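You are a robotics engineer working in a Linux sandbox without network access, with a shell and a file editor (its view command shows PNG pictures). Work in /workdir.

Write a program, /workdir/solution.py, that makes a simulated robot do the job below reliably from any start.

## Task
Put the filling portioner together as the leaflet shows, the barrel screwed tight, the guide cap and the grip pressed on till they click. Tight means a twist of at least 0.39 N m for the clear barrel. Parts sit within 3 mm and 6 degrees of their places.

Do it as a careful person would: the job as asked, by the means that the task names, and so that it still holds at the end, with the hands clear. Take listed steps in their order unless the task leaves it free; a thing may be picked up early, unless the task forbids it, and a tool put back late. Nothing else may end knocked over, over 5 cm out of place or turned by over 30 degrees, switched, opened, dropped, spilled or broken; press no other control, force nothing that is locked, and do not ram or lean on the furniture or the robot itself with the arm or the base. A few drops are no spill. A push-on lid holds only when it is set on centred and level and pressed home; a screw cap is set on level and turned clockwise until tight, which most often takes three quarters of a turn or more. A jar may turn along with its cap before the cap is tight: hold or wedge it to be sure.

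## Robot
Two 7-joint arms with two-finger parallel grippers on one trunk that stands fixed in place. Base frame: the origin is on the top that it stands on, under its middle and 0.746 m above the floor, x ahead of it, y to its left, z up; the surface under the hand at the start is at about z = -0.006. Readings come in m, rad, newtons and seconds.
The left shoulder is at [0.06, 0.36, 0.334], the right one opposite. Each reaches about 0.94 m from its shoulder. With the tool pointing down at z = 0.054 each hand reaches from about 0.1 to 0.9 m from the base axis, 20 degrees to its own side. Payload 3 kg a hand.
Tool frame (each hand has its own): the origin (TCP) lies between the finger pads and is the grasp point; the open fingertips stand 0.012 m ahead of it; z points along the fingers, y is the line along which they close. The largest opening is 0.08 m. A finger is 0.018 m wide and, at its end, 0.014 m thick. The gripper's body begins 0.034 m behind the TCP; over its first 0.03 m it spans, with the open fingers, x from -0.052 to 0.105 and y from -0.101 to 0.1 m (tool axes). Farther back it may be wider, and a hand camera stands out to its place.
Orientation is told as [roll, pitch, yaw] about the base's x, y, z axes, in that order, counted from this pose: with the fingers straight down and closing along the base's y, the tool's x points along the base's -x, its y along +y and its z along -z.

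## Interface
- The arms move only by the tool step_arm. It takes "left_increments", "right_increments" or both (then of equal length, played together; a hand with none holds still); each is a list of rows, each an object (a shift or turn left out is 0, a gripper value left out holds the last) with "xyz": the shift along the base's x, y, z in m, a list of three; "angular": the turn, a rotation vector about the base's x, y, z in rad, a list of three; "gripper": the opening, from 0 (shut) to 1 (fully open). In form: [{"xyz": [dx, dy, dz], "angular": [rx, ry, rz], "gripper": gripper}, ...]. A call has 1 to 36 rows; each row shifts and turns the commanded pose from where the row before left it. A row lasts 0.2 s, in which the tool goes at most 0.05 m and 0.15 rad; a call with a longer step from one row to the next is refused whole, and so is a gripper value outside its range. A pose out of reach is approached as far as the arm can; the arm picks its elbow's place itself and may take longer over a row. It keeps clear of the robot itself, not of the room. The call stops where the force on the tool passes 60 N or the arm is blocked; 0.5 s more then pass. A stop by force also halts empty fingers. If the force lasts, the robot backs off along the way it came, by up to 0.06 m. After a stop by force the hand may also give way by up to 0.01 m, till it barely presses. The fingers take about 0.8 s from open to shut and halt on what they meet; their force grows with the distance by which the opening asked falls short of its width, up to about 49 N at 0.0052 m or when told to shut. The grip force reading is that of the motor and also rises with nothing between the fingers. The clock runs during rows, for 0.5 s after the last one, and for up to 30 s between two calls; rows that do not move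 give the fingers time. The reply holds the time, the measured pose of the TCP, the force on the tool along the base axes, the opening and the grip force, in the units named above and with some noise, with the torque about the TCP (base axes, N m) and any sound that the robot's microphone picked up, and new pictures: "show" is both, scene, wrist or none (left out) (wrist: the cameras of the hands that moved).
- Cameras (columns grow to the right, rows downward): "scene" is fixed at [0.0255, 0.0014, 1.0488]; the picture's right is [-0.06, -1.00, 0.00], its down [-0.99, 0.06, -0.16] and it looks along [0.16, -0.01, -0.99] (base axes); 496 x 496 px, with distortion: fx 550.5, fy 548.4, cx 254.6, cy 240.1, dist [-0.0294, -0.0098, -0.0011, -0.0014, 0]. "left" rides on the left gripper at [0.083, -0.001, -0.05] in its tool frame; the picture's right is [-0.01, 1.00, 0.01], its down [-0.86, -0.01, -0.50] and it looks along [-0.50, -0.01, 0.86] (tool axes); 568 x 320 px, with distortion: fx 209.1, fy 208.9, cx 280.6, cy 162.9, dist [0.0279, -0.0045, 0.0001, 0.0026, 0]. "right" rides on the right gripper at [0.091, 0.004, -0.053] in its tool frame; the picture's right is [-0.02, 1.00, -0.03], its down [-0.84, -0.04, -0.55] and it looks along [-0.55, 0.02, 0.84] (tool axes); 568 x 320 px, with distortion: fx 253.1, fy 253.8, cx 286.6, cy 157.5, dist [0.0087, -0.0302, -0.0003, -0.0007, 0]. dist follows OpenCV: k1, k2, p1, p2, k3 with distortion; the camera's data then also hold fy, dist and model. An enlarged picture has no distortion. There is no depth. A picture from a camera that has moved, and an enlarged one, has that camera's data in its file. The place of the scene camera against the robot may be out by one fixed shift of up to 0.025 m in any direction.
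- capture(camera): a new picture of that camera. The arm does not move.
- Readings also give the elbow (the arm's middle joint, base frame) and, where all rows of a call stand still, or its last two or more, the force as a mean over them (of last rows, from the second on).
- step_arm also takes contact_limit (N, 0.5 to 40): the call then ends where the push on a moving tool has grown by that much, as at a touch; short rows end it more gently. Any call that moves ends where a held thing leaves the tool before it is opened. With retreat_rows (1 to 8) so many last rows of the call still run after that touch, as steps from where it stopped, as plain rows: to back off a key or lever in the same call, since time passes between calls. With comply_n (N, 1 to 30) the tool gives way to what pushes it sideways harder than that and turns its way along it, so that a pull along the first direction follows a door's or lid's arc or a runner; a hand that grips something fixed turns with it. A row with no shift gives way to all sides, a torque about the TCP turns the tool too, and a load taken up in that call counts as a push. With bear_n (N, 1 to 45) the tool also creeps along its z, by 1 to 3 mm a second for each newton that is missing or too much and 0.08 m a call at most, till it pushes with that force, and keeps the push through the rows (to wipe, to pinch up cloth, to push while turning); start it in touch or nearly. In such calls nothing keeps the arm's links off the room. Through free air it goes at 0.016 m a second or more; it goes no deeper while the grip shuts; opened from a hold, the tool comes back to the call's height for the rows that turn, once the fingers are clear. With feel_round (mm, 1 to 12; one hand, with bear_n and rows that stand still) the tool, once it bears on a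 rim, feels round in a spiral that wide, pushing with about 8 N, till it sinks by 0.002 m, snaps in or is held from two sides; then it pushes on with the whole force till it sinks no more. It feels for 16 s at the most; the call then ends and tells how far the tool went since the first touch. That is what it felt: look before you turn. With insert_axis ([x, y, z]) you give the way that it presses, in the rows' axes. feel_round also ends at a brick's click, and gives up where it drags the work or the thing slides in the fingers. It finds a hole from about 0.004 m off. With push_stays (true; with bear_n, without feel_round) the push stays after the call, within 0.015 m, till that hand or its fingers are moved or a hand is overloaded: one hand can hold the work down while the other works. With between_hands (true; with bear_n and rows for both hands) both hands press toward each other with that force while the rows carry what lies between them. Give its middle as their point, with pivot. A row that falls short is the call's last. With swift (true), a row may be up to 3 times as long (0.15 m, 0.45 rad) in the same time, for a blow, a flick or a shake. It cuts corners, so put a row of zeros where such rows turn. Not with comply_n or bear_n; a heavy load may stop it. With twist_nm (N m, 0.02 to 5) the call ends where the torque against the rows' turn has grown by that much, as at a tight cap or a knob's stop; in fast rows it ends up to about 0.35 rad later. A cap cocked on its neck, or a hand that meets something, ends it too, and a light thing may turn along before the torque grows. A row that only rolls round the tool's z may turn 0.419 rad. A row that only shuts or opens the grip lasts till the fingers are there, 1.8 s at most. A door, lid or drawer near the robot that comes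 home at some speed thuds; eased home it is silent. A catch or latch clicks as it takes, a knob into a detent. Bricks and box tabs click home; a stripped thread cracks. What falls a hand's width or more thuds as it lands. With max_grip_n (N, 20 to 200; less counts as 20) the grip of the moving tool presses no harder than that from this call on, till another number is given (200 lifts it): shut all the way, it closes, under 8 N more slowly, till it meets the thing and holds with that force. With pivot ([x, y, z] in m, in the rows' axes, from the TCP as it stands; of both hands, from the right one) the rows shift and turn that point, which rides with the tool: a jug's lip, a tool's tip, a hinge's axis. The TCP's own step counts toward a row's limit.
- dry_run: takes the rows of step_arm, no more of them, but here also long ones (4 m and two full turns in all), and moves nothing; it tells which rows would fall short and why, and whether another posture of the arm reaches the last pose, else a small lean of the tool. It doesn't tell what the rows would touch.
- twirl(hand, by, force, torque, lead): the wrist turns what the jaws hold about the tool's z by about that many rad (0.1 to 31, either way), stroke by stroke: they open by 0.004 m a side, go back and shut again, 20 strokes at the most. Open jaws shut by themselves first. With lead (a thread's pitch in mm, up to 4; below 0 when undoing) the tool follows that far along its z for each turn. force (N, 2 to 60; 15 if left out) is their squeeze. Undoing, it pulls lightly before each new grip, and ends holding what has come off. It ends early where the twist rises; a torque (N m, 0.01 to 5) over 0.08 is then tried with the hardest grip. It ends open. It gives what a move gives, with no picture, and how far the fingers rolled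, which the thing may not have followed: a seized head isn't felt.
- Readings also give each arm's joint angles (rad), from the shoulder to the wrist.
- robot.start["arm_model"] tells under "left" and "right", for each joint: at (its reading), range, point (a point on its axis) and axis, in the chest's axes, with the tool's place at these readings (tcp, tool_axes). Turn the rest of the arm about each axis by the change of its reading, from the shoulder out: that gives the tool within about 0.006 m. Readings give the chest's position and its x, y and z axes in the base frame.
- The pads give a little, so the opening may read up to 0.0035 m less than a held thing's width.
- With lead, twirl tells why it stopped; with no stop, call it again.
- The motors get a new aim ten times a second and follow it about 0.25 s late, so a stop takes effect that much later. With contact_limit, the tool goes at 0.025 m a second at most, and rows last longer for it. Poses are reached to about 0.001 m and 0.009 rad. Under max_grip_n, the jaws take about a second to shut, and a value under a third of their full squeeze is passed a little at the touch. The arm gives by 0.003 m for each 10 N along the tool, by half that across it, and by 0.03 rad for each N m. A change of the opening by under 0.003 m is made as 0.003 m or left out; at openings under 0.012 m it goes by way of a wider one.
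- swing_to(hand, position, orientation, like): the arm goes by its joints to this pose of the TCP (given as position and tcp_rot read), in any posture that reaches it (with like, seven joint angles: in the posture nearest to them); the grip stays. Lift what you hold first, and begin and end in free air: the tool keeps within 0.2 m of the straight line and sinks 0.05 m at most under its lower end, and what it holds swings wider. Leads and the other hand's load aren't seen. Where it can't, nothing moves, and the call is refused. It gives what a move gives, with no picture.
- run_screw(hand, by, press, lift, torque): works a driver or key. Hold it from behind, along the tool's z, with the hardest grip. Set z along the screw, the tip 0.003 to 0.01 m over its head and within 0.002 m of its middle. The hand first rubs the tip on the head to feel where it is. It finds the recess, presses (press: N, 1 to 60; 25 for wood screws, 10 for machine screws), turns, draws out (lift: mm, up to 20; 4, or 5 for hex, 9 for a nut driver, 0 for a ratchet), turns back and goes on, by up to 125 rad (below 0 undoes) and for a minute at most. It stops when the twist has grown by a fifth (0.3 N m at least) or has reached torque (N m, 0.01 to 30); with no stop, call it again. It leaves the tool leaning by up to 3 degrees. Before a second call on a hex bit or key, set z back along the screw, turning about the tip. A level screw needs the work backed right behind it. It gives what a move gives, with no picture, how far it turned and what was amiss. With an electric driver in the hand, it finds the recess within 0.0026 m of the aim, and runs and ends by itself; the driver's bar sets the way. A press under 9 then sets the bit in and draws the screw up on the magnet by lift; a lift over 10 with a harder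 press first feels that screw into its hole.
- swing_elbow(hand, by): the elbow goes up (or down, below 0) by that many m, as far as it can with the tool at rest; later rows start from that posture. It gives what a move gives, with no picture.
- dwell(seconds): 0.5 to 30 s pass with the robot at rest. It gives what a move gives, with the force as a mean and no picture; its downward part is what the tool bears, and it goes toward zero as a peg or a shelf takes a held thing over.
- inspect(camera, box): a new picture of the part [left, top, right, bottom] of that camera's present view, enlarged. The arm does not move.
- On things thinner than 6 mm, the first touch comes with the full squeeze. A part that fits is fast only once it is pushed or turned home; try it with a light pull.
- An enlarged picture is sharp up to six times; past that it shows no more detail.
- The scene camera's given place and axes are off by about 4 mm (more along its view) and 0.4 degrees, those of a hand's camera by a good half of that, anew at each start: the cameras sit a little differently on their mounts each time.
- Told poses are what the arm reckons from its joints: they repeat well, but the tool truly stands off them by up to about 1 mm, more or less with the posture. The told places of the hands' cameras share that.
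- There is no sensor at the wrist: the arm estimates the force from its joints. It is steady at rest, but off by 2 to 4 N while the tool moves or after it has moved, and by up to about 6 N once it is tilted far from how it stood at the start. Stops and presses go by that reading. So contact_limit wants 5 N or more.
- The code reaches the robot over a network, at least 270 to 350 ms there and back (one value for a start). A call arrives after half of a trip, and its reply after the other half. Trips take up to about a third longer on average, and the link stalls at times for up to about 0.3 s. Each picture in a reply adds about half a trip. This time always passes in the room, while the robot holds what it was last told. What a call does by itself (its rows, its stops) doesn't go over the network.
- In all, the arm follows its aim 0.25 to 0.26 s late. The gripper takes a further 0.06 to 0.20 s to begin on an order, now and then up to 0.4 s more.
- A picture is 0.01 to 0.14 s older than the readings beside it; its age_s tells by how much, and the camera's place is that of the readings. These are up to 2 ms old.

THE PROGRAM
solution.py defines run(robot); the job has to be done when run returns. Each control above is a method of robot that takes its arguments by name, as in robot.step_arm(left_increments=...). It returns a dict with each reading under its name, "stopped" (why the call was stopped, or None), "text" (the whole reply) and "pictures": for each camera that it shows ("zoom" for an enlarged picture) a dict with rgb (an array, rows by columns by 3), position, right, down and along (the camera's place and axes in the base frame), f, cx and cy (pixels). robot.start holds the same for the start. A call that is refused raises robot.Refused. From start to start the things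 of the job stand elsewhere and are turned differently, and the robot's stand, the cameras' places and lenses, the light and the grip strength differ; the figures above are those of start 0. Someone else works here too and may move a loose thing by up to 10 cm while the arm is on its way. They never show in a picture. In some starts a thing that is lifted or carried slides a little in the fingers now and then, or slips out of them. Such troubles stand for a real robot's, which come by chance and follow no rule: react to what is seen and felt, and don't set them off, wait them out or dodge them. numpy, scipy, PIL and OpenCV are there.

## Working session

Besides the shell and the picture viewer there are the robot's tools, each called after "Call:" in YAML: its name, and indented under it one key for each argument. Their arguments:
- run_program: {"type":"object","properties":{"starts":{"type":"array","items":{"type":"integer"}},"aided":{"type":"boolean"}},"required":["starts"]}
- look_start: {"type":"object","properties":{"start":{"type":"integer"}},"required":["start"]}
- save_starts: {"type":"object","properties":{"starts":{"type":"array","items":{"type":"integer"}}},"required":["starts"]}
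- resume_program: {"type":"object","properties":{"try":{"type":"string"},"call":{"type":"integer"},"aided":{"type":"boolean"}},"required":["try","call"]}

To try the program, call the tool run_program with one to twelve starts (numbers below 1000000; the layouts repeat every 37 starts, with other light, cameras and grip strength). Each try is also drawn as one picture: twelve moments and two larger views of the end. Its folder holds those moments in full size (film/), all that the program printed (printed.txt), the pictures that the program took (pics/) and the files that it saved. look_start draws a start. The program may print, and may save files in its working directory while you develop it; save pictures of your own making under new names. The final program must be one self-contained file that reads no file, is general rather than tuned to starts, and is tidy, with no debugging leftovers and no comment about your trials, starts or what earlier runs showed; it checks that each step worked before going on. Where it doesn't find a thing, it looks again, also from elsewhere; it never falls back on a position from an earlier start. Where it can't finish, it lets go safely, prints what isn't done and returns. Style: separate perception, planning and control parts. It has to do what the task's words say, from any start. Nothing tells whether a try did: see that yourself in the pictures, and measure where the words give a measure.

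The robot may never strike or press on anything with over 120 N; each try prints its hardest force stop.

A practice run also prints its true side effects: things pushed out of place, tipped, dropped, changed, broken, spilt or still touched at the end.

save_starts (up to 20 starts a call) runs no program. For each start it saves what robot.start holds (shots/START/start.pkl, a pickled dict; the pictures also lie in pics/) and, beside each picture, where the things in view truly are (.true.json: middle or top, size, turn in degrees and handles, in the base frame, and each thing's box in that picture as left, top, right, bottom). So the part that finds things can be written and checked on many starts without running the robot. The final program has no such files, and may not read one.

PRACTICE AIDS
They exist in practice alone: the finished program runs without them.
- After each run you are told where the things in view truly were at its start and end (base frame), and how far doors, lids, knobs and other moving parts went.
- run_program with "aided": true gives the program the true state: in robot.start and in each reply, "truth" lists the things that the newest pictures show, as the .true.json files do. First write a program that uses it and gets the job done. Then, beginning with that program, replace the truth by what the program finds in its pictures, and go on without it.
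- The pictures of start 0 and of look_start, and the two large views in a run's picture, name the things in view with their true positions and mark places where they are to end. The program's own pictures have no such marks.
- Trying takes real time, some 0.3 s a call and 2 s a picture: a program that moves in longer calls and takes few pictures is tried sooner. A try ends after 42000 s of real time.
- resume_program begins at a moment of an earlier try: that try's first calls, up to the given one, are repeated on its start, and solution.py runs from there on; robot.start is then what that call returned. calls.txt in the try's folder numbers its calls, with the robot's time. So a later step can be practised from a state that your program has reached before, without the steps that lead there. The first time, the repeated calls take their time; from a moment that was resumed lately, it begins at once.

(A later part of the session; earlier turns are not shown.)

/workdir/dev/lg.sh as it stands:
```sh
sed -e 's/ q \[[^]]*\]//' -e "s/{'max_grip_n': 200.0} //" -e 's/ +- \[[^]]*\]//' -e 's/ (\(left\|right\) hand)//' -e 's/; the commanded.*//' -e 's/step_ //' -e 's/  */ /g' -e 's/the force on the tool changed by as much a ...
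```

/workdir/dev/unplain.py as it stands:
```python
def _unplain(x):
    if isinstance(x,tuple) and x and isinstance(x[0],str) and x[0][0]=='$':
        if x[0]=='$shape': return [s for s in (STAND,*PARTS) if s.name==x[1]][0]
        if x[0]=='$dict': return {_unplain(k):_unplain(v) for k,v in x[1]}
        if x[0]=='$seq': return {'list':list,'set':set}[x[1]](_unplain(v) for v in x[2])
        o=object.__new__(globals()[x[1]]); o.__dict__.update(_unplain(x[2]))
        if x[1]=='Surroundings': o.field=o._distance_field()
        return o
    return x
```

```bash
cd /workdir && cat dev/tail.py dev/rg.sh; sh dev/rg.sh 040_start106 84 140 200
```

```text
import pickle, time, traceback, os
from PIL import Image
np.set_printoptions(precision=2,suppress=True,linewidth=220)
_L=open('log.txt','w'); _N=[0,0]; _T={}
def _overlay(view,bodies,screens):
    im=np.ascontiguousarray(view.rgb).copy()
    for b,(pts,n,w) in zip(bodies,visible_edges(view,bodies,screens)):
        for (u,v),ww in zip(view.project(b.outward(pts)),w): cv2.circle(im,(int(round(u)),int(round(v))),1,(255,255,0) if ww==1 else (0,255,255),-1)
    return im
def _plain(x):
    if isinstance(x,Shape): return ('$shape',x.name)
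    if isinstance(x,(Pose,Body,View,Station,World,Surroundings,Arm,Fit,Step)): return ('$obj',type(x).__name__,_plain({k:v for k,v in x.__dict__.items() if k!='field'}))
    if isinstance(x,dict): return ('$dict',[(_plain(k),_plain(v)) for k,v in x.items()])
    if isinstance(x,(list,set)): return ('$seq',type(x).__name__,[_plain(v) for v in x])
    return x
exec(open('/workdir/dev/unplain.py').read())
def LOG(*a): print('  #',*a,file=_L,flush=True)
def _logfit(n,fit,views,found,screens):
    v=views[-1]; name='m%03d_%s'%(_N[0],n.replace(' ','_'))
    Image.fromarray(_overlay(v,found,screens)).save(name+'.jpg',quality=90)
    pickle.dump(_plain([v,found,list(screens),dict(_T)]),open(name+'.pkl','wb'))
    if n.startswith('seat') and _T.get('last',{}).get('k')==(_N[0],fit.support): return
    _T['last']={'k':(_N[0],fit.support)}; b=found[-1]; t=_T.get(b.shape.name)
    LOG('measure',n,fit.values[:4]*1000,'tilt %.0f'%np.degrees(angle_between(b.axis,UP)),'sup %.2f scale %.4f'%(fit.support,b.scale),'bottom %.1f'%(b.bottom*1000),'ERR',(b.middle-t['centre'])*1000 if t else '',t.get('tilt') if t else '')
def _after(owner,name,note):
    f=owner[name] if isinstance(owner,dict) else getattr(owner,name)
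    def g(*a,**k):
        r=f(*a,**k); note(r,*a,**k); return r
    g.__name__=name
    owner.__setitem__(name,g) if isinstance(owner,dict) else setattr(owner,name,g)
import sys
def _who():
    n=[f.name for f in traceback.extract_stack()]
    return 'seat' if 'check_seat' in n else 'stack' if 'measure_stack' in n else 'guess' if 'identify' in n else 'loose'
_after(globals(),'locate',lambda r,bodies,views,reach,lift,growth,load=None,screens=(),sway=0:_who()=='guess' or _logfit(_who()+' '+bodies[-1].shape.name,r[1],views,r[0],[*screens]+([load.moved(views[-1].tool)] if load else [])))
_after(globals(),'locate_load',lambda r,load,v:_logfit('held '+load.shape.name,r[1],[v],[r[0].moved(v.tool)],[]))
_after(globals(),'camera_offset',lambda r,views:LOG('calib',r.values*1000,'sup %.2f'%r.support))
_after(Rig,'twist',lambda r,*a:LOG('TWIST',_N[0],r))
_after(Job,'lower',lambda r,*a:LOG('LOWER %.1f'%(r*1000)))
def _survey(r,w,O):
    LOG('SURVEY',len(O),*['%s %.2f t%.0f e%.0f;'%(b.shape.name.split()[-1],likeness(b,O),np.degrees(angle_between(b.axis,UP)),1000*np.linalg.norm(b.middle-_T[b.shape.name]['centre']) if b.shape.name in _T else -1) for b in w.bodies])
_after(World,'take_in',_survey)
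def _init(s,*a):
    Exception.__init__(s,*a); LOG('TROUBLE',_N[0],*a,[f.name for f in traceback.extract_stack()][-5:-1]); print('T',_N[0],*a)
Trouble.__init__=_init
def MARK(job):
    if _N[1]==_N[0]: return
    _N[1]=_N[0]; LOG('MARK',_N[0],[b.shape.name for b in job.world.stack[-1:]],'level %.1f scale %.4f cpu %.0f'%(job.world.level*1000,job.world.scale,time.process_time()))
    for b in job.world.stack[-1:]:
        for n in {b.shape.name,'portioner stand'}:
            if n in _T: LOG('TRUTH',n,[v for k,v in _T[n].items() if k not in('name','box','size')])
    rig={k:v for k,v in job.rig.__dict__.items() if k not in('robot','readings')}
    pickle.dump(_plain([rig,{k:v for k,v in job.__dict__.items() if k not in('rig','planner')},{k:v for k,v in job.rig.readings.items() if k!='pictures'}]),open('state%d.pkl'%_N[0],'wb'))
class Spy:
    def __init__(s,robot): s.r=robot; s.start=robot.start; s.Refused=robot.Refused; s.note(robot.start)
    def note(s,r):
        for t in r.get('truth') or []:
            o=_T.get(t['name'])
            if o and 'basket' not in t['name'] and abs(o['centre'][2]-t['centre'][2])<.03 and np.linalg.norm(np.subtract(o['centre'],t['centre'])[:2])>.004 and t['centre'][2]<.07: LOG('MOVED',t['name'],o['centre'],t['centre'],t.get('tilt'))
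            _T[t['name']]=t
    def __getattr__(s,name):
        def call(**k):
            h=k.get('hand') or k.get('camera') or ('left' if 'left_increments' in k else 'right')
            try: r=getattr(s.r,name)(**k)
            except s.r.Refused as e:
                print(_N[0],name,h,'REFUSED',str(e)[:90],file=_L,flush=True); raise
            _N[0]+=1; s.note(r)
            if name=='capture': pickle.dump({**r['pictures'][h],'truth':dict(_T)},open('c%03d_%s.pkl'%(_N[0],h),'wb'))
            if h+'_position' in r:
                ex=[l[:150] for l in r['text'].split('\n') if l and not l.startswith(('left_','right_','chest','t:','head pan','hardest press','stops so far','stopped')) and 'joints allow' not in l]
                o={a:b for a,b in k.items() if a not in('hand','position','orientation','like','left_increments','right_increments')}
                if name=='swing_to': o='dq %.2f'%abs(np.array(r[h+'_joint angles'])-k['like']).max()
                print(_N[0],name[:5],h[0],r['t'],o or '',np.array(r[h+'_position'])*1000,np.array(r[h+'_tcp_rot']),'F',r[h+'_ft_force'],'T',r[h+'_torque'][2],'gap %.1f'%(r[h+'_finger_gap']*1000),r[h+'_gripper_force'],'q',np.round(r[h+'_joint angles'],1),*ex,(r['stopped'] or '')[:130],file=_L,flush=True)
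            return r
        return call
_run=run; _do=Job.do
def _p(job,step):
    job.task=2*STEPS.index(step); MARK(job); return _do(job,step)
Job.do=_p
_after(Job,'fetch',lambda r,job,step:MARK(job))
def WORK(job):
    for s in STEPS[job.task//2:]: job.do(s)
def run(robot):
    spy=Spy(robot)
    try:
        if RESUME:
            rig,rest,readings=_unplain(pickle.load(open('/workdir/runs/%s/state%d.pkl'%RESUME,'rb'))); _N[0]=RESUME[1]
            job=Job.__new__(Job); job.rig=Rig.__new__(Rig); job.rig.__dict__.update(rig,robot=spy,readings=readings); job.__dict__.update(rest); job.planner=Planner(job.rig.arms)
            (EXPERIMENT or WORK)(job)
        elif EXPERIMENT: EXPERIMENT(Job(spy))
        else: _run(spy)
        LOG('END cpu %.0f'%time.process_time())
    except Exception as e:
        LOG(traceback.format_exc()); print('EXC',repr(e))
_after(Job,'survey',lambda r,job:MARK(job))
_after(globals(),'identify',lambda r,body,views,*a:[_logfit('ident%d '%k+body.shape.name,Fit(np.zeros(4),r[1],0),[v],[r[0]],[]) for k,v in enumerate(views)])
def _plan(r,P,w,step,body,stops=2):
    if stops==2 and r: LOG('PLAN',step.shape.name,'tilt %.0f'%np.degrees(body.tilt),r.pick.hand,'lean %.2f -> %.2f'%tuple(np.arctan2(s.poses[0].R[2,0],-s.poses[0].R[2,2]) for s in(r.pick,r.place)),'seated' if r.seated else 'to tilt %.0f'%np.degrees(r.target.tilt),'cost %.1f'%r.cost)
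_after(Planner,'next_transfer',_plan)
# usage: rg.sh RUN FROM TO
awk -v a=$2 -v b=$3 '/^[0-9]/{n=$1} n>=a&&n<=b' runs/$1/log.txt | grep -v basket | sh dev/lg.sh | sed -e "s/{'contact_limit': \([0-9]*\)}/c\1/" -e "s/{'max_grip_n': 20.0}//" -e "s/'bear_n': /b/" -e "s/, 'twist_nm': /t/" -e 's/, /,/g' | cut -c1-${4:-170}
84 swing l 170.0 dq 0.00 [417.7 94.1 436. ] [ 0. -0.01 -0.66] F [-1.5,0.9,1.8] T 0.15 gap 38.0 0.1 
85 swing l 172.2 dq 0.00 [382.3 360.1 695.9] [ 0. -0.04 0. ] F [-0.8,0.7,0.7] T 0.15 gap 38.0 0.0 
86 swing r 175.6 dq 0.04 [539.6 36.9 477. ] [ 0.21 -0.15 1.67] F [2.0,0.6,-0.1] T 0.07 gap 80.0 0.1 
87 swing r 178.1 dq 0.03 [244.5 356.3 95.9] [ 0. -0.58 3.14] F [2.1,0.5,0.1] T -0.01 gap 80.0 0.1 
88 r 180.1 [245.2 355.9 95.8] [-0. -0.59 3.14] F [1.5,0.3,-0.1] T 0.03 gap 61.0 0.0 
 # measure loose white seal ring [-1.98 2.76 -0.4 -1.06] tilt 0 sup 0.63 scale 1.0222 bottom -9.1 ERR [ 0.58 0.17 -0.28] 0
90 r 182.3 [204. 359. 37.5] [-0. -0.59 3.14] F [1.1,-0.1,1.2] T -0.03 gap 61.0 0.0 
 # measure loose white seal ring [ 0.02 0.04 0.03 -0.76] tilt 0 sup 0.60 scale 1.0215 bottom -9.1 ERR [ 0.6 0.21 -0.26] 0
92 r 185.3 c10 [184.3 359.3 7.1] [ 0. -0.59 3.14] F [1.3,0.0,0.1] T 0.01 gap 61.0 0.0 
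 # MOVED white seal ring [0.174,0.359,-0.004] [0.154,0.359,-0.004] 0
93 r 190.2  [185.3 359.2 7.7] [-0. -0.59 -3.14] F [0.4,-0.2,0.9] T -0.17 gap 0.0 28.3 
 # TROUBLE 93 the fingers missed the white seal ring ['fetch','carry_out','pick','grab']
94 dwell r 192.1 {'seconds': 1.0} [185.3 359.2 7.7] [-0. -0.59 -3.14] F [0.6,-0.1,0.9] T -0.17 gap 0.0 28.9 
95 r 193.8 [184.6 358.7 6.8] [-0. -0.59 -3.14] F [0.7,1.2,0.1] T -0.05 gap 61.8 0.2 
96 r 195.7 [244. 358.1 94.7] [ 0. -0.59 3.14] F [0.7,0.2,-0.4] T -0.1 gap 61.8 0.1 
97 swing r 198.8 dq 0.02 [487.9 59. 323.2] [ 0.41 -0.1 1.88] F [-0.3,0.4,-0.9] T 0.05 gap 61.8 0.0 
98 swing r 201.1 dq 0.01 [ 415.8 -303. 445.8] [0.17 0.39 0.53] F [1.2,2.3,-0.9] T 0.0 gap 61.8 0.0 
99 swing r 202.7 dq 0.02 [ 330.7 -384.7 410.3] [-0. 0.45 -0. ] F [0.6,1.3,0.1] T -0.02 gap 61.8 0.0 
100 r 204.9 [ 331.1 -384.8 410.9] [-0. 0.45 0. ] F [0.4,1.1,0.1] T 0.09 gap 79.8 0.0 
102 swing r 208.7 dq 0.01 [156.5 -95.1 380.5] [0. 0.46 1.2 ] F [1.0,0.4,0.8] T 0.15 gap 79.8 0.0 
104 swing r 211.4 dq 0.01 [ 360.1 -107. 380.6] [-0. 0.46 0.29] F [-0.3,0.3,0.7] T 0.11 gap 79.8 0.1 
106 swing r 216.4 dq 0.00 [497.7 -74.8 385.2] [-0. 0.55 3.14] F [0.1,0.6,1.3] T -0.02 gap 79.8 0.0 
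108 swing r 219.1 dq 0.04 [ 498.9 -318.4 385.1] [-0. 0.55 3. ] F [0.9,2.5,1.0] T -0.08 gap 79.8 0.2 
110 swing r 224.4 dq 0.01 [ 382.6 -359.8 695.5] [-0. -0.04 0. ] F [0.6,1.3,0.0] T -0.01 gap 79.8 0.1 
111 swing l 226.8 dq 0.02 [319.7 374.2 415.4] [0. 0.5 0. ] F [0.6,2.5,1.6] T 0.22 gap 38.0 0.2 
112 l 228.4 [319.8 374.2 415.5] [0. 0.5 0. ] F [0.6,2.5,1.6] T 0.23 gap 80.0 0.1 
114 swing l 232.1 dq 0.00 [142.4 101.3 384.7] [ 0. 0.5 -1.2] F [1.2,1.8,1.6] T 0.19 gap 80.0 0.1 
116 swing l 235.0 dq 0.01 [345.9 100. 384.7] [-0. 0.5 -0.3] F [-0.3,-1.0,2.8] T -0.04 gap 80.0 0.0 
118 swing l 239.9 dq 0.03 [509.2 85.8 391. ] [-0. 0.6 3.14] F [-0.8,1.3,0.4] T 0.04 gap 80.0 0.0 
120 swing l 242.4 dq 0.03 [509.3 330.3 390.7] [ 0. 0.6 -3. ] F [0.5,-0.5,1.0] T 0.12 gap 80.0 0.0 
122 swing l 246.0 dq 0.01 [393.7 518.1 326.8] [ 0. 0.7 -1.6] F [0.2,0.0,2.0] T 0.22 gap 80.0 0.0 
124 swing l 249.1 dq 0.01 [393.1 179.2 270. ] [ 0.01 0.6 -1.6 ] F [-0.8,0.4,1.2] T 0.0 gap 80.0 0.1 
126 swing l 252.3 dq 0.01 [382. 359.7 696.3] [-0. -0.04 0. ] F [0.9,-0.1,2.5] T 0.11 gap 80.0 0.1 
127 swing r 255.6 dq 0.05 [ 103.5 -632.3 305.1] [ 0.01 0.56 -1.4 ] F [1.4,-0.1,2.1] T 0.08 gap 79.8 0.1 
129 swing r 259.4 dq 0.01 [ 403.7 -506.7 320.9] [0. 0.66 1.6 ] F [1.8,0.7,0.9] T -0.19 gap 79.8 0.0 
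131 swing r 262.4 dq 0.03 [ 402.6 -167.5 265.1] [-0. 0.55 1.6 ] F [1.7,1.4,0.7] T 0.01 gap 79.8 0.1 
 # SURVEY 15 stand 0.85 t0 e-1; nozzle 0.57 t0 e2; valve 0.50 t0 e2; cap 0.89 t0 e2; grip 0.78 t0 e2; ring 0.71 t0 e5; barrel 0.82 t94 e3; sleeve 0.78 t0 e3; piston 0.77 t0 e4; ring 0.56 t90 e1065;
 # MARK 132 ['red valve'] level -8.7 scale 1.0233 cpu 37
 # TRUTH portioner stand [[0.183,0.007,0.034],-96.0,0,[-0.009,0.076]]
 # TRUTH red valve [[0.173,0.008,0.086],91.0,0,[0.076,0.095]]
133 swing r 270.9 dq 0.01 [ 382.1 -359.8 695.7] [ 0. -0.04 -0. ] F [0.5,0.8,-0.8] T 0.01 gap 79.8 0.1 
134 swing l 276.0 dq 0.10 [194.2 -29.7 225. ] [-0. -0.3 2.1] F [1.0,0.8,1.5] T 0.23 gap 80.0 0.1 
135 l 277.2 [194.5 -29.6 225.1] [-0. -0.3 2.1] F [1.0,0.7,1.6] T 0.23 gap 80.0 0.1 
 # measure seat white seal ring [ 1.71 -3.5 -2.73 -0. ] tilt 1 sup 0.65 scale 1.0196 bottom 82.9 ERR [ 21.52 -356.46 92.14] 0
 # TROUBLE 136 the white seal ring isn't seen on the portioner ['g','fetch','seek_on_stack','check_seat']
137 dwell r 279.9 {'seconds': 1.0} [ 382. -359.9 695.8] [ 0. -0.04 0. ] F [0.3,1.0,-0.6] T 0.02 gap 79.8 0.0 
138 swing l 285.0 dq 0.00 [319.7 373.9 414.4] [0. 0.5 0. ] F [1.0,-1.2,2.2] T -0.08 gap 80.0 0.2 
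140 swing l 288.9 dq 0.00 [142.7 101.7 384.3] [ 0. 0.5 -1.2] F [0.7,0.9,3.0] T 0.12 gap 80.0 0.0 
```

```bash
cd /workdir && grep -n "#" runs/040_start106/log.txt | grep -v -e basket -e TWIST -e TRUTH | sed -n '20,80p' | cut -c1-230; ls runs/040_start106 | head -80 | tr '\n' ' '
```

```text
68:  # measure held red valve [ -0.     0.29  -0.24 -10.73] tilt 1 sup 0.92 scale 1.0233 bottom 159.4 ERR [-0.14 -2.16  0.64] 0
69:  # measure stack steel nozzle [ 0.6  -0.63 -0.94 -1.94] tilt 0 sup 0.81 scale 1.0213 bottom 45.6 ERR [ 0.75 -2.31 -0.47] 0
71:  # measure held red valve [-0.07  0.04  0.01 -0.64] tilt 0 sup 0.95 scale 1.0233 bottom 98.3 ERR [ 0.73 -2.25  0.51] 0
72:  # measure stack steel nozzle [ 0.06  0.34  0.61 -1.7 ] tilt 0 sup 0.81 scale 1.0196 bottom 46.3 ERR [ 0.81 -1.97  0.14] 0
75:  # LOWER -0.5
78:  # measure seat red valve [-0.43 -0.4   0.95  0.  ] tilt 1 sup 1.00 scale 1.0196 bottom 77.8 ERR [ 0.38 -2.37  0.97] 0
79:  # MARK 83 ['red valve'] level -8.7 scale 1.0233 cpu 27
82:  # PLAN white seal ring tilt 0 right lean -0.59 -> -0.59 seated cost 7.0
88:  # measure loose white seal ring [-1.98  2.76 -0.4  -1.06] tilt 0 sup 0.63 scale 1.0222 bottom -9.1 ERR [ 0.58  0.17 -0.28] 0
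90:  # measure loose white seal ring [ 0.02  0.04  0.03 -0.76] tilt 0 sup 0.60 scale 1.0215 bottom -9.1 ERR [ 0.6   0.21 -0.26] 0
92:  # MOVED white seal ring [0.174, 0.359, -0.004] [0.154, 0.359, -0.004] 0
94:  # TROUBLE 93 the fingers missed the white seal ring ['fetch', 'carry_out', 'pick', 'grab']
119:  # SURVEY 15 stand 0.85 t0 e-1; nozzle 0.57 t0 e2; valve 0.50 t0 e2; cap 0.89 t0 e2; grip 0.78 t0 e2; ring 0.71 t0 e5; barrel 0.82 t94 e3; sleeve 0.78 t0 e3; piston 0.77 t0 e4; ring 0.56 t90 e1065;
120:  # MARK 132 ['red valve'] level -8.7 scale 1.0233 cpu 37
126:  # measure seat white seal ring [ 1.71 -3.5  -2.73 -0.  ] tilt 1 sup 0.65 scale 1.0196 bottom 82.9 ERR [  21.52 -356.46   92.14] 0
127:  # TROUBLE 136 the white seal ring isn't seen on the portioner ['g', 'fetch', 'seek_on_stack', 'check_seat']
147:  # SURVEY 15 stand 0.85 t0 e-1; nozzle 0.57 t0 e2; valve 0.50 t0 e2; cap 0.90 t0 e2; grip 0.79 t0 e2; ring 0.71 t0 e5; barrel 0.82 t94 e3; sleeve 0.78 t0 e3; piston 0.76 t0 e4; ring 0.53 t90 e26;
148:  # MARK 170 ['red valve'] level -8.7 scale 1.0233 cpu 44
159:  # measure ident0 white seal ring [0. 0. 0. 0.] tilt 0 sup 0.48 scale 1.0245 bottom -9.0 ERR [ 0.44 -0.64 -0.09] 0
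160:  # measure ident1 white seal ring [0. 0. 0. 0.] tilt 0 sup 0.48 scale 1.0245 bottom -9.0 ERR [ 0.44 -0.64 -0.09] 0
164:  # measure seat white seal ring [ 3.66  4.12 -4.18 -0.  ] tilt 0 sup 0.79 scale 1.0196 bottom 81.7 ERR [  23.47 -348.84   90.69] 0
165:  # MARK 184 ['white seal ring'] level -8.7 scale 1.0233 cpu 49
168:  # PLAN clear barrel tilt 94 right lean -0.40 -> -0.40 to tilt 94 cost 9.1
171:  # measure loose clear barrel [-0.66  3.29 -0.96 -2.96] tilt 94 sup 0.82 scale 1.0203 bottom -9.6 ERR [-0.87  0.64  0.19] 94
173:  # measure loose clear barrel [ 0.12 -0.35  0.38 -3.8 ] tilt 94 sup 0.82 scale 1.0164 bottom -9.1 ERR [-0.75  0.29  0.57] 94
179:  # measure held clear barrel [ 0.27  0.87 -0.41  5.45] tilt 94 sup 0.88 scale 1.0210 bottom 63.8 ERR [-0.56  0.35  0.57] 94
182:  # LOWER -1.9
183:  # MOVED clear barrel [0.359, -0.056, 0.019] [0.358, -0.05, 0.019] 94
194:  # measure ident0 clear barrel [0. 0. 0. 0.] tilt 94 sup 0.83 scale 1.0177 bottom -9.0 ERR [ 0.64 -0.06  0.75] 94
195:  # measure ident1 clear barrel [0. 0. 0. 0.] tilt 94 sup 0.83 scale 1.0177 bottom -9.0 ERR [ 0.64 -0.06  0.75] 94
196:  # PLAN clear barrel tilt 94 left lean 0.40 -> -1.24 to tilt 0 cost 4.1
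202:  # measure loose clear barrel [-0.52 -0.17 -0.54 -3.39] tilt 94 sup 0.97 scale 1.0176 bottom -9.3 ERR [-0.05 -0.24  0.42] 94
204:  # measure loose clear barrel [ 0.37  0.06 -0.14  2.01] tilt 94 sup 0.91 scale 1.0196 bottom -9.5 ERR [ 0.33 -0.18  0.28] 94
213:  # measure held clear barrel [ 0.06  0.41 -0.21 -9.77] tilt 1 sup 0.79 scale 1.0206 bottom 64.3 ERR [1.   0.12 1.6 ] 0
216:  # LOWER -0.1
227:  # measure ident0 clear barrel [0. 0. 0. 0.] tilt 0 sup 0.91 scale 1.0179 bottom -8.8 ERR [ 0.38 -1.13  0.09] 0
228:  # measure ident1 clear barrel [0. 0. 0. 0.] tilt 0 sup 0.91 scale 1.0179 bottom -8.8 ERR [ 0.38 -1.13  0.09] 0
229:  # PLAN clear barrel tilt 0 left lean 0.00 -> 0.00 seated cost 0.6
232:  # measure loose clear barrel [ 1.94 -0.79 -0.39 -2.68] tilt 0 sup 0.74 scale 1.0179 bottom -9.3 ERR [ 2.32 -1.92 -0.41] 0
234:  # measure loose clear barrel [-0.25  0.19  0.89 -3.3 ] tilt 0 sup 0.72 scale 1.0146 bottom -8.2 ERR [ 2.06 -1.73  0.48] 0
239:  # measure held clear barrel [ 0.78 -0.19 -0.19 -1.57] tilt 0 sup 0.86 scale 1.0189 bottom 167.4 ERR [-0.35 -1.69  1.5 ] 0
240:  # measure stack white seal ring [-0.84  1.06 -1.41 -4.06] tilt 0 sup 0.69 scale 1.0148 bottom 84.5 ERR [  18.97 -351.9    93.37] 0
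242:  # measure held clear barrel [ 0.21 -0.06 -0.06  2.09] tilt 0 sup 0.78 scale 1.0189 bottom 107.1 ERR [-0.24 -1.07  1.1 ] 0
243:  # measure stack white seal ring [ 0.45 -1.58  0.45  2.  ] tilt 0 sup 0.59 scale 1.0168 bottom 85.0 ERR [  19.42 -353.48   93.82] 0
247:  # LOWER 2.5
250:  # measure seat clear barrel [-0.35  0.52  0.08  0.  ] tilt 0 sup 0.87 scale 1.0168 bottom 76.3 ERR [ 0.07 -1.96  1.29] 0
251:  # measure seat clear barrel [-0.35  0.52  2.64  0.  ] tilt 0 sup 0.87 scale 1.0168 bottom 76.2 ERR [ 0.07 -1.96  1.28] 0
252:  # MARK 260 ['clear barrel'] level -8.8 scale 1.0189 cpu 82
258:  # measure stack clear barrel [-0.53  2.24 -0.31 -0.46] tilt 0 sup 0.92 scale 1.0164 bottom 76.1 ERR [-0.11 -0.24  0.91] 0
260:  # measure stack clear barrel [ 0.3   0.06  0.84 -3.85] tilt 0 sup 0.90 scale 1.0124 bottom 77.1 ERR [ 0.19 -0.18  1.75] 0
321:  # measure seat clear barrel [ 0.44 -0.13  1.3   0.  ] tilt 0 sup 0.93 scale 1.0124 bottom 67.6 ERR [ 0.74 -0.53  1.39] 0
322:  # MARK 323 ['clear barrel'] level -8.8 scale 1.0189 cpu 83
325:  # PLAN piston tilt 0 left lean -0.20 -> -0.20 seated cost 1.2
330:  # measure loose piston [-2.19  1.03  0.3   1.93] tilt 0 sup 0.87 scale 1.0209 bottom -8.6 ERR [-0.83 -2.36  0.99] 0
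332:  # measure loose piston [ 0.03  0.05 -0.15  2.71] tilt 0 sup 0.86 scale 1.0237 bottom -8.9 ERR [-0.8  -2.31  0.84] 0
337:  # measure held piston [ 1.03 -0.64 -0.3   1.51] tilt 0 sup 0.85 scale 1.0203 bottom 239.3 ERR [-0.28 -0.11  1.03] 0
338:  # measure stack clear barrel [-0.48 -0.03 -0.21 -0.46] tilt 0 sup 0.90 scale 1.0198 bottom 66.5 ERR [-0.18 -0.43  0.44] 0
340:  # measure held piston [  0.91   0.44  -0.04 -13.58] tilt 1 sup 0.86 scale 1.0203 bottom 178.9 ERR [-0.06 -0.43  0.83] 0
341:  # measure stack clear barrel [ 0.18 -0.08 -0.    0.17] tilt 0 sup 0.86 scale 1.0200 bottom 66.4 ERR [ 0.   -0.51  0.44] 0
344:  # LOWER -0.4
347:  # measure seat piston [-0.38 -0.75  1.43  0.  ] tilt 0 sup 0.91 scale 1.0200 bottom 101.5 ERR [-0.37 -0.25  2.11] 0
c009_left.pkl c011_left.pkl c013_left.pkl c015_left.pkl c017_left.pkl c022_right.pkl c024_right.pkl c026_right.pkl c028_right.pkl c032_right.pkl c035_right.pkl c038_right.pkl c040_right.pkl c043_left.pkl c045_left.pkl c101_right.pkl c103_right.pkl c105_right.pkl c107_right.pkl c109_right.pkl c113_left.pkl c115_left.pkl c117_left.pkl c119_left.pkl c121_left.pkl c123_left.pkl c125_left.pkl c128_right.pkl c130_right.pkl c132_right.pkl c139_left.pkl c141_left.pkl c143_left.pkl c145_left.pkl c147_left.pkl c150_right.pkl c152_right.pkl c154_right.pkl c156_right.pkl c158_right.pkl c161_right.pkl c163_right.pkl c165_right.pkl c168_left.pkl c170_left.pkl calls.txt film film.png log.txt m048_loose_steel_nozzle.jpg m048_loose_steel_nozzle.pkl m050_loose_steel_nozzle.jpg m050_loose_steel_nozzle.pkl m055_held_steel_nozzle.jpg m055_held_steel_nozzle.pkl m056_stack_stand.jpg m056_stack_stand.pkl m058_held_steel_nozzle.jpg m058_held_steel_nozzle.pkl m059_stack_stand.jpg m059_stack_stand.pkl m064_seat_steel_nozzle.jpg m064_seat_steel_nozzle.pkl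 m067_loose_red_valve.jpg m067_loose_red_valve.pkl m069_loose_red_valve.jpg m069_loose_red_valve.pkl m074_held_red_valve.jpg m074_held_red_valve.pkl m075_stack_steel_nozzle.jpg m075_stack_steel_nozzle.pkl m077_held_red_valve.jpg m077_held_red_valve.pkl m078_stack_steel_nozzle.jpg m078_stack_steel_nozzle.pkl m083_seat_red_valve.jpg m083_seat_red_valve.pkl m089_loose_white_seal_ring.jpg m089_loose_white_seal_ring.pkl m091_loose_white_seal_ring.jpg 
```

```bash
cd /workdir && cat src/50_plan.py
```

```text
# ======================================================================================
# Planning: grasps and transfers
# ======================================================================================

@dataclass(frozen=True)
class Station:
    """A straight approach: tool poses from the touch outward, and the posture at the outermost."""
    hand: str
    poses: list
    posture: np.ndarray
    cost: float


@dataclass(frozen=True)
class Transfer:
    """One pick and one place with the same hand, which takes a body to the target."""
    pick: Station
    place: Station
    target: Body
    seated: bool
    cost: float


def opening(step, scale):
    """The gap between the fingers as they come down round a part."""
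    return min(2 * step.radius * scale + 16 * MM, 0.08)


def finger_reach(R):
    """How far the fingertips stand below the TCP."""
    return 9 * MM * abs(R[2, 0]) - 12 * MM * R[2, 2]


def finger_lift(pose, level):
    """How far a tool pose must be raised for the fingers to stay off the table."""
    return max(0.0, level + 1.5 * MM + finger_reach(pose.R) - pose.p[2])


def grasp_pose(step, body, R):
    """The tool pose with these axes that holds a body, whether that stands or lies."""
    pose = Pose(body.on_axis(step.tip) + body.axis * max(finger_reach(body.pose.R.T @ R), 9 * MM), R)
    return pose.shifted(finger_lift(pose, body.bottom) * (UP - body.axis * [0.5, 0.5, 0.0]))


def adapted(touch, step, planned, body):
    """A grasp that was planned on one body, for the body as it is measured."""
    R = turn((body.yaw - planned.yaw) * planned.lying * UP)
    return grasp_pose(step, body, R @ touch.R).shifted(R @ (touch.p - grasp_pose(step, planned, touch.R).p))


def as_held(step, body, tool):
    """A body in the tool frame, once the fingers have centred and squared it."""
    load = body.moved(tool.inverse())
    load = load.moved(Pose(np.zeros(3), turn_onto(load.axis, load.axis * [1, 0, 1])))
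    return replace(load, pose=load.pose.shifted([0, -load.on_axis(step.tip)[1], 0]))


class Planner:
    """Chooses hands, grasps and postures. The arm that doesn't work is taken to be parked."""

    YAWS = np.arange(24) * np.pi / 12
    LEANS = (0.0, 0.2, -0.2, 0.4, -0.4, 0.6, -0.59, 0.75, 0.9)
    # Ways in to a grasp: how much steeper than along the fingers, and how long.
    WAYS_IN = ((0.0, 0.105), (2.0, 0.105), (-0.5, 0.09), (0.0, 0.065), (20.0, 0.065))
    EASY, HOPELESS = 4.0, 5.0

    def __init__(self, arms):
        self.arms = arms
        self.failures = []

    def space(self, world, hand, gap, load=None, work=(), without=None, other_posture=PARKED):
        other_arm = Figure(self.arms[other(hand)], 0.08).standing(other_posture)
        bodies = [body for body in world.bodies if body.shape is not without and not any(body is w for w in work)]
        return Space(Figure(self.arms[hand], gap, load), other_arm, world.surroundings, bodies, work)

    def shun(self, station):
        """Makes approaches like this one dearer, so that another is tried."""
        self.failures.append(station)

    def _shunning(self, hand, pose):
        return sum(2 * np.exp(np.trace(failed.poses[0].R.T @ pose.R) - 3) for failed in self.failures
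                   if failed.hand == hand and np.linalg.norm(failed.poses[0].p - pose.p) < 0.015)

    @staticmethod
    def _strain(arm, postures):
        slack = arm.slack(postures)
        return 10 * np.sum(np.maximum(0, 0.35 - slack) ** 2, 1) + abs(postures) @ [0.1, 0, 0.5, 0, 0.3, 0, 0.02]

    def _cost(self, space, postures):
        to_table, to_rest = space.room(postures)
        free = (np.minimum(to_table, to_rest) > 0) & (space.arm.slack(postures).min(1) > 0.08)
        return np.where(free, self._strain(space.arm, postures) + 7 * np.exp(-abs(to_rest) / 0.007), np.inf)

    def station(self, hand, space, approaches):
        """The cheapest of some approaches that the arm can follow freely, or None."""
        room = np.minimum(*space.tool_room([pose for poses in approaches for pose in poses]))
        approaches = list(itertools.compress(approaches, room.reshape(len(approaches), -1).min(1) > 0))
        options = []
        for poses in approaches:
            postures = space.arm.postures(poses[0], 0.04)
            ranks = np.argsort(self._strain(space.arm, postures))
            chosen = np.unique(np.linspace(0, 0.95, 6 + 60 // len(approaches)) ** 2 * len(ranks) // 1).astype(int)
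            price = max(self._shunning(hand, pose) for pose in poses) + 2 * abs(poses[0].R[2, 1])
            options += [(poses, postures[ranks[k]], price) for k in chosen[:len(ranks)]]
        if not options:
            return None
        _, postures, prices = zip(*options)
        costs = self._cost(space, np.array(postures)) + prices
        best = Station(hand, None, None, np.inf)
        for tried, k in enumerate(np.argsort(costs)):
            if costs[k] + 0.1 * (tried + 1) >= best.cost:
                break
            poses, posture, price = options[k]
            path = space.arm.follow(posture, poses)
            if path is not None and (cost := self._cost(space, path).max() + price) < best.cost:
                best = Station(hand, poses, path[-1], cost)
        return best if best.poses else None

    def posture_for(self, world, hand, poses, gap=0.08):
        """A free posture for the cheapest of some tool poses, or None."""
        station = self.station(hand, self.space(world, hand, gap), [[pose] for pose in poses])
        return None if station is None else station.posture

    @staticmethod
    def _from_above(pose, rise):
        """An approach straight down. A leaning tool begins it a little aside, where its camera sees what is below."""
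        aside = -0.07 * pose.R[2, 0] * np.cross(UP, pose.R[:, 1])
        return [pose.shifted(h * UP) for h in np.linspace(0, rise, 3)] + [pose.shifted((rise + 0.06) * UP + aside)]

    def _pick(self, world, hand, step, body, touches):
        space = self.space(world, hand, opening(step, body.scale), work=[body], without=step.shape)
        touches = [pose for pose in touches if self._shunning(hand, pose) < self.HOPELESS]
        for steeper, length in self.WAYS_IN if touches else ():
            backs = np.r_[0, np.linspace(0.035, length, 3)]
            approaches = [[pose.shifted(back * unit(steeper * UP - pose.R[:, 2])) for back in backs] for pose in touches]
            if station := self.station(hand, space, approaches):
                return station
        return None

    def _place(self, world, hand, step, load, target, seated):
        work = world.stack if seated else []
        space = self.space(world, hand, opening(step, load.scale), load, work, without=step.shape)
        rise = max([body.top - target.pose.p[2] for body in work] + [0.0]) + 12 * MM
        rolls = self.YAWS
        if target.lying:
            closing = target.pose.R @ load.pose.R[1]
            rolls = angle_about(target.axis, closing, np.cross(UP, target.axis)) + np.array([0, np.pi])
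        touches = [target.pose @ Pose(np.zeros(3), turn(roll * UP)) @ load.pose.inverse() for roll in rolls]
        touches = [pose.shifted(finger_lift(pose, world.level) * UP) for pose in touches]
        return self.station(hand, space, [self._from_above(pose, rise) for pose in touches])

    def _grasps(self, step, body):
        """Groups of tool poses that hold a body alike, each with a price for being awkward.

        In a tight spot, a standing part is taken off its middle, and a long one that lies is taken askew or lower down.
        """
        if not body.lying:
            for lean, off in [(lean, 0.0) for lean in self.LEANS] + [(-0.59, 5 * MM), (0.9, 5 * MM), (-0.59, 10 * MM)]:
                poses = [grasp_pose(step, body, tool_axes(yaw, lean)) for yaw in self.YAWS]
                yield off / (3 * MM), [pose.shifted(-off * unit(pose.R[:, 2] * [1, 1, 0])) for pose in poses]
            return
        kinds = [(lean, 0.0, 0.0) for lean in self.LEANS[::-1]]
        if step.shape.long:
            kinds += [(0.0, skew, lower) for skew in (0.0, 0.4, -0.4) for lower in (0.2, 0.5)]
        for (lean, skew, lower), flip in itertools.product(kinds, (0, np.pi)):
            axes = [turn(roll * body.axis) @ tool_axes(body.yaw + flip + skew, lean) for roll in (0.0, 0.22, -0.22)]
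            yield 7 * abs(skew) + 2 * lower, [grasp_pose(step, body, R).shifted(-lower * step.tip * body.axis) for R in axes]

    def transfers(self, world, step, body, targets, seated=False):
        """For each target that one pick and one place can bring the body to: the cheapest way."""
        groups, picks = list(self._grasps(step, body)), {}
        steepest = 1.7 if not seated else 0.65 if step.shape.long else 1.05
        for target in targets:
            best = Transfer(None, None, target, seated, np.inf)
            for (k, (price, touches)), hand in itertools.product(enumerate(groups), HANDS):
                slant = abs(angle_between(-touches[0].R[:, 2], body.axis) - target.tilt)
                price += slant * (2.5 if seated else 0.5)
                if slant > steepest or price + 0.2 > best.cost:
                    continue
                if (k, hand) not in picks:
                    picks[k, hand] = self._pick(world, hand, step, body, touches)
                pick = picks[k, hand]
                if pick and pick.cost + price < best.cost:
                    place = self._place(world, hand, step, as_held(step, body, pick.poses[0]), target, seated)
                    if place and (cost := pick.cost + place.cost + price) < best.cost:
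                        best = Transfer(pick, place, target, seated, cost)
            if best.pick:
                yield best

    @staticmethod
    def _handiness(world, shape, places):
        """The room round places on the table, and how good they are to work at."""
        room = world.room_for(shape, np.c_[places, np.full(len(places), world.level)])
        return room, np.minimum(room, 0.1) - 0.15 * np.linalg.norm(places - [0.33, 0.0], axis=1)

    def _free_spots(self, world, shape):
        """Some bare places on the table with room round them, the handiest first."""
        places = world.surroundings.places[::3, ::3].reshape(-1, 2)
        room, merit = self._handiness(world, shape, places)
        merit[room < 0.06] = -np.inf
        spots = []
        while len(spots) < 8 and np.isfinite(merit.max()):
            spots.append(places[merit.argmax()])
            merit[np.linalg.norm(places - spots[-1], axis=1) < 0.1] = -np.inf
        return spots

    def _stops(self, world, shape, tilt):
        """Where a part can be put down: standing, and lying at some tilt."""
        spots, level = self._free_spots(world, shape), world.level + MM
        return ([resting(shape, spot, level, world.scale) for spot in spots],
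                [resting(shape, spot, level, world.scale, tilt, yaw) for spot in spots[:3] for yaw in self.YAWS[::4]])

    def putting_aside(self, world, hand, step, load):
        for target in itertools.chain(*self._stops(world, step.shape, np.pi / 2)):
            if place := self._place(world, hand, step, load, target, False):
                return Transfer(None, place, target, False, place.cost)
        return None

    def next_transfer(self, world, step, body, stops=2):
        """The first move on a part's way to its seat, with the cost of the whole way.

        Stops on the table serve to turn the part over, to stand it up, to get a better hold or to change hands.
        """
        direct = next(self.transfers(world, step, body, [world.seat(step, step.proud + step.drop)], seated=True), None)
        limit = direct.cost if direct else np.inf
        if limit < self.EASY:
            return direct
        kinds = self._stops(world, step.shape, body.tilt if body.lying else np.radians(94))
        for targets in kinds[:stops if body.tilt > 0.5 else min(stops, 1)]:
            for transfer in sorted(itertools.islice(self.transfers(world, step, body, targets), 8), key=lambda t: t.cost):
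                if transfer.cost + 2 > limit:
                    break
                onward = self.next_transfer(world, step, transfer.target, int(transfer.target.lying))
                if onward and (cost := transfer.cost + onward.cost + 1.5) < limit:
                    return replace(transfer, cost=cost)
        return direct

    def _pushing(self, world, body, push):
        """The station behind a part from which shut fingers can make some push, best with a flat side."""
        centre, way = body.on_axis(body.shape.bulk), unit(push)
        height = max(body.bottom + 4 * MM, body.points[:, 2].max() - 35 * MM)
        behind = np.r_[centre[:2], height] - (np.max((centre - body.points) @ way) + 19 * MM) * way
        track = behind + np.r_[np.linspace(push, 0, 4), np.outer([0.05, 0.1], UP)]
        for yaws, lean in itertools.product((self.YAWS[::6], self.YAWS), self.LEANS):
            axes = [tool_axes(np.arctan2(way[1], way[0]) + yaw, lean) for yaw in yaws]
            approaches = [[Pose(place + finger_reach(R) * UP, R) for place in track] for R in axes]
            if station := self._either_hand(world, 0.0, approaches, [body]):
                return replace(station, poses=station.poses[3:])
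        return None

    def nudging(self, world, body):
        """The station and the push that get a part out of a tight spot."""
        pushes = np.array([length * heading(body.yaw + yaw) for length in (0.045, 0.085, 0.13) for yaw in self.YAWS])
        prices = -100 * self._handiness(world, body.shape, (body.middle + pushes)[:, :2])[1]
        least = min(world.room_for(body.shape, body.points).min() - 2 * MM, 5 * MM)
        best, limit = (None, None), np.inf
        for price, push in zip(np.sort(prices), pushes[np.argsort(prices)]):
            if price < limit and world.room_for(body.shape, np.linspace(body.points, body.points + push, 9)).min() > least:
                station = self._pushing(world, body, push)
                if station and price + station.cost < limit:
                    best, limit = (station, push), price + station.cost
        return best

    def viewing(self, world, body, earlier=None):
        """The station for a close, slanting view of a body, from another side than an earlier one."""
        for lean, back in ((-0.3, 0.14), (0.0, 0.14), (0.0, 0.2), (0.4, 0.2), (0.0, 0.3)):
            axes = [tool_axes(yaw, lean) for yaw in self.YAWS[::2]]
            axes = [R for R in axes if earlier is None or R[:, 1] @ earlier.poses[0].R[:, 1] < 0.2]
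            if station := self._either_hand(world, 0.08, [[Pose(body.middle - back * R[:, 2], R)] for R in axes]):
                return station
        return None

    def _turning(self, world, gap, touches, stroke):
        """The station for one of some poses at the stack, from which the hand can make a clockwise stroke round that."""
        approaches = [[pose.clockwise(angle, world.stack[0].pose.p) for angle in np.linspace(stroke, 0, 8, endpoint=False)]
                      + self._from_above(pose, 0.045) for pose in touches]
        station = self._either_hand(world, gap, approaches, world.stack)
        return station and replace(station, poses=station.poses[8:])

    def twisting(self, world, step):
        """The station with the longest free stroke round a part of the stack, and that stroke."""
        grasps = [grasp_pose(step, world.on_stack(step.shape), tool_axes(yaw)) for yaw in self.YAWS]
        for stroke in (2.4, 1.6, 1.0, 0.5):
            if station := self._turning(world, opening(step, world.scale), grasps, stroke):
                return station, stroke
        return None, 0.0

    def pressing(self, world, gap):
        """The station from which the fingertips press on top of the stack, and how far they can turn there."""
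        top = world.stack[-1].on_axis(world.stack[-1].shape.height)
        for lean, stroke in itertools.product(self.LEANS, (1.0, 0.4)):
            axes = [tool_axes(yaw, lean) for yaw in self.YAWS]
            touches = [Pose(top - R @ [-9 * MM * np.sign(lean), 0, 12 * MM], R) for R in axes]
            if station := self._turning(world, gap, touches, stroke):
                return station, stroke
        return None, 0.0

    def _either_hand(self, world, gap, approaches, work=()):
        stations = [self.station(hand, self.space(world, hand, gap, work=work), approaches) for hand in HANDS]
        return min(filter(None, stations), key=lambda station: station.cost, default=None)
```

```bash
cd /workdir && ls runs/040_start106/m*seal*.jpg; cat tmp/grid.py; python3 tmp/grid.py tmp/a.png 3 0.7 $(ls runs/040_start106/m*seal*.jpg | head -6)
```

```text
runs/040_start106/m089_loose_white_seal_ring.jpg
runs/040_start106/m091_loose_white_seal_ring.jpg
runs/040_start106/m136_seat_white_seal_ring.jpg
runs/040_start106/m180_ident0_white_seal_ring.jpg
runs/040_start106/m180_ident1_white_seal_ring.jpg
runs/040_start106/m184_seat_white_seal_ring.jpg
runs/040_start106/m251_stack_white_seal_ring.jpg
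runs/040_start106/m254_stack_white_seal_ring.jpg
import sys
from PIL import Image, ImageDraw
out=sys.argv[1]; cols=int(sys.argv[2]); sc=float(sys.argv[3]); fs=sys.argv[4:]
ims=[Image.open(f).convert('RGB') for f in fs]
ims=[i.resize((int(i.width*sc),int(i.height*sc)),Image.LANCZOS) for i in ims]
w=max(i.width for i in ims);h=max(i.height for i in ims)
rows=(len(ims)+cols-1)//cols
G=Image.new('RGB',(w*cols,h*rows))
d=ImageDraw.Draw(G)
for k,i in enumerate(ims):
    G.paste(i,(w*(k%cols),h*(k//cols))); d.text((w*(k%cols)+3,h*(k//cols)+3),fs[k].split('/')[-1][:-4],fill=(255,255,0))
G.save(out)
```

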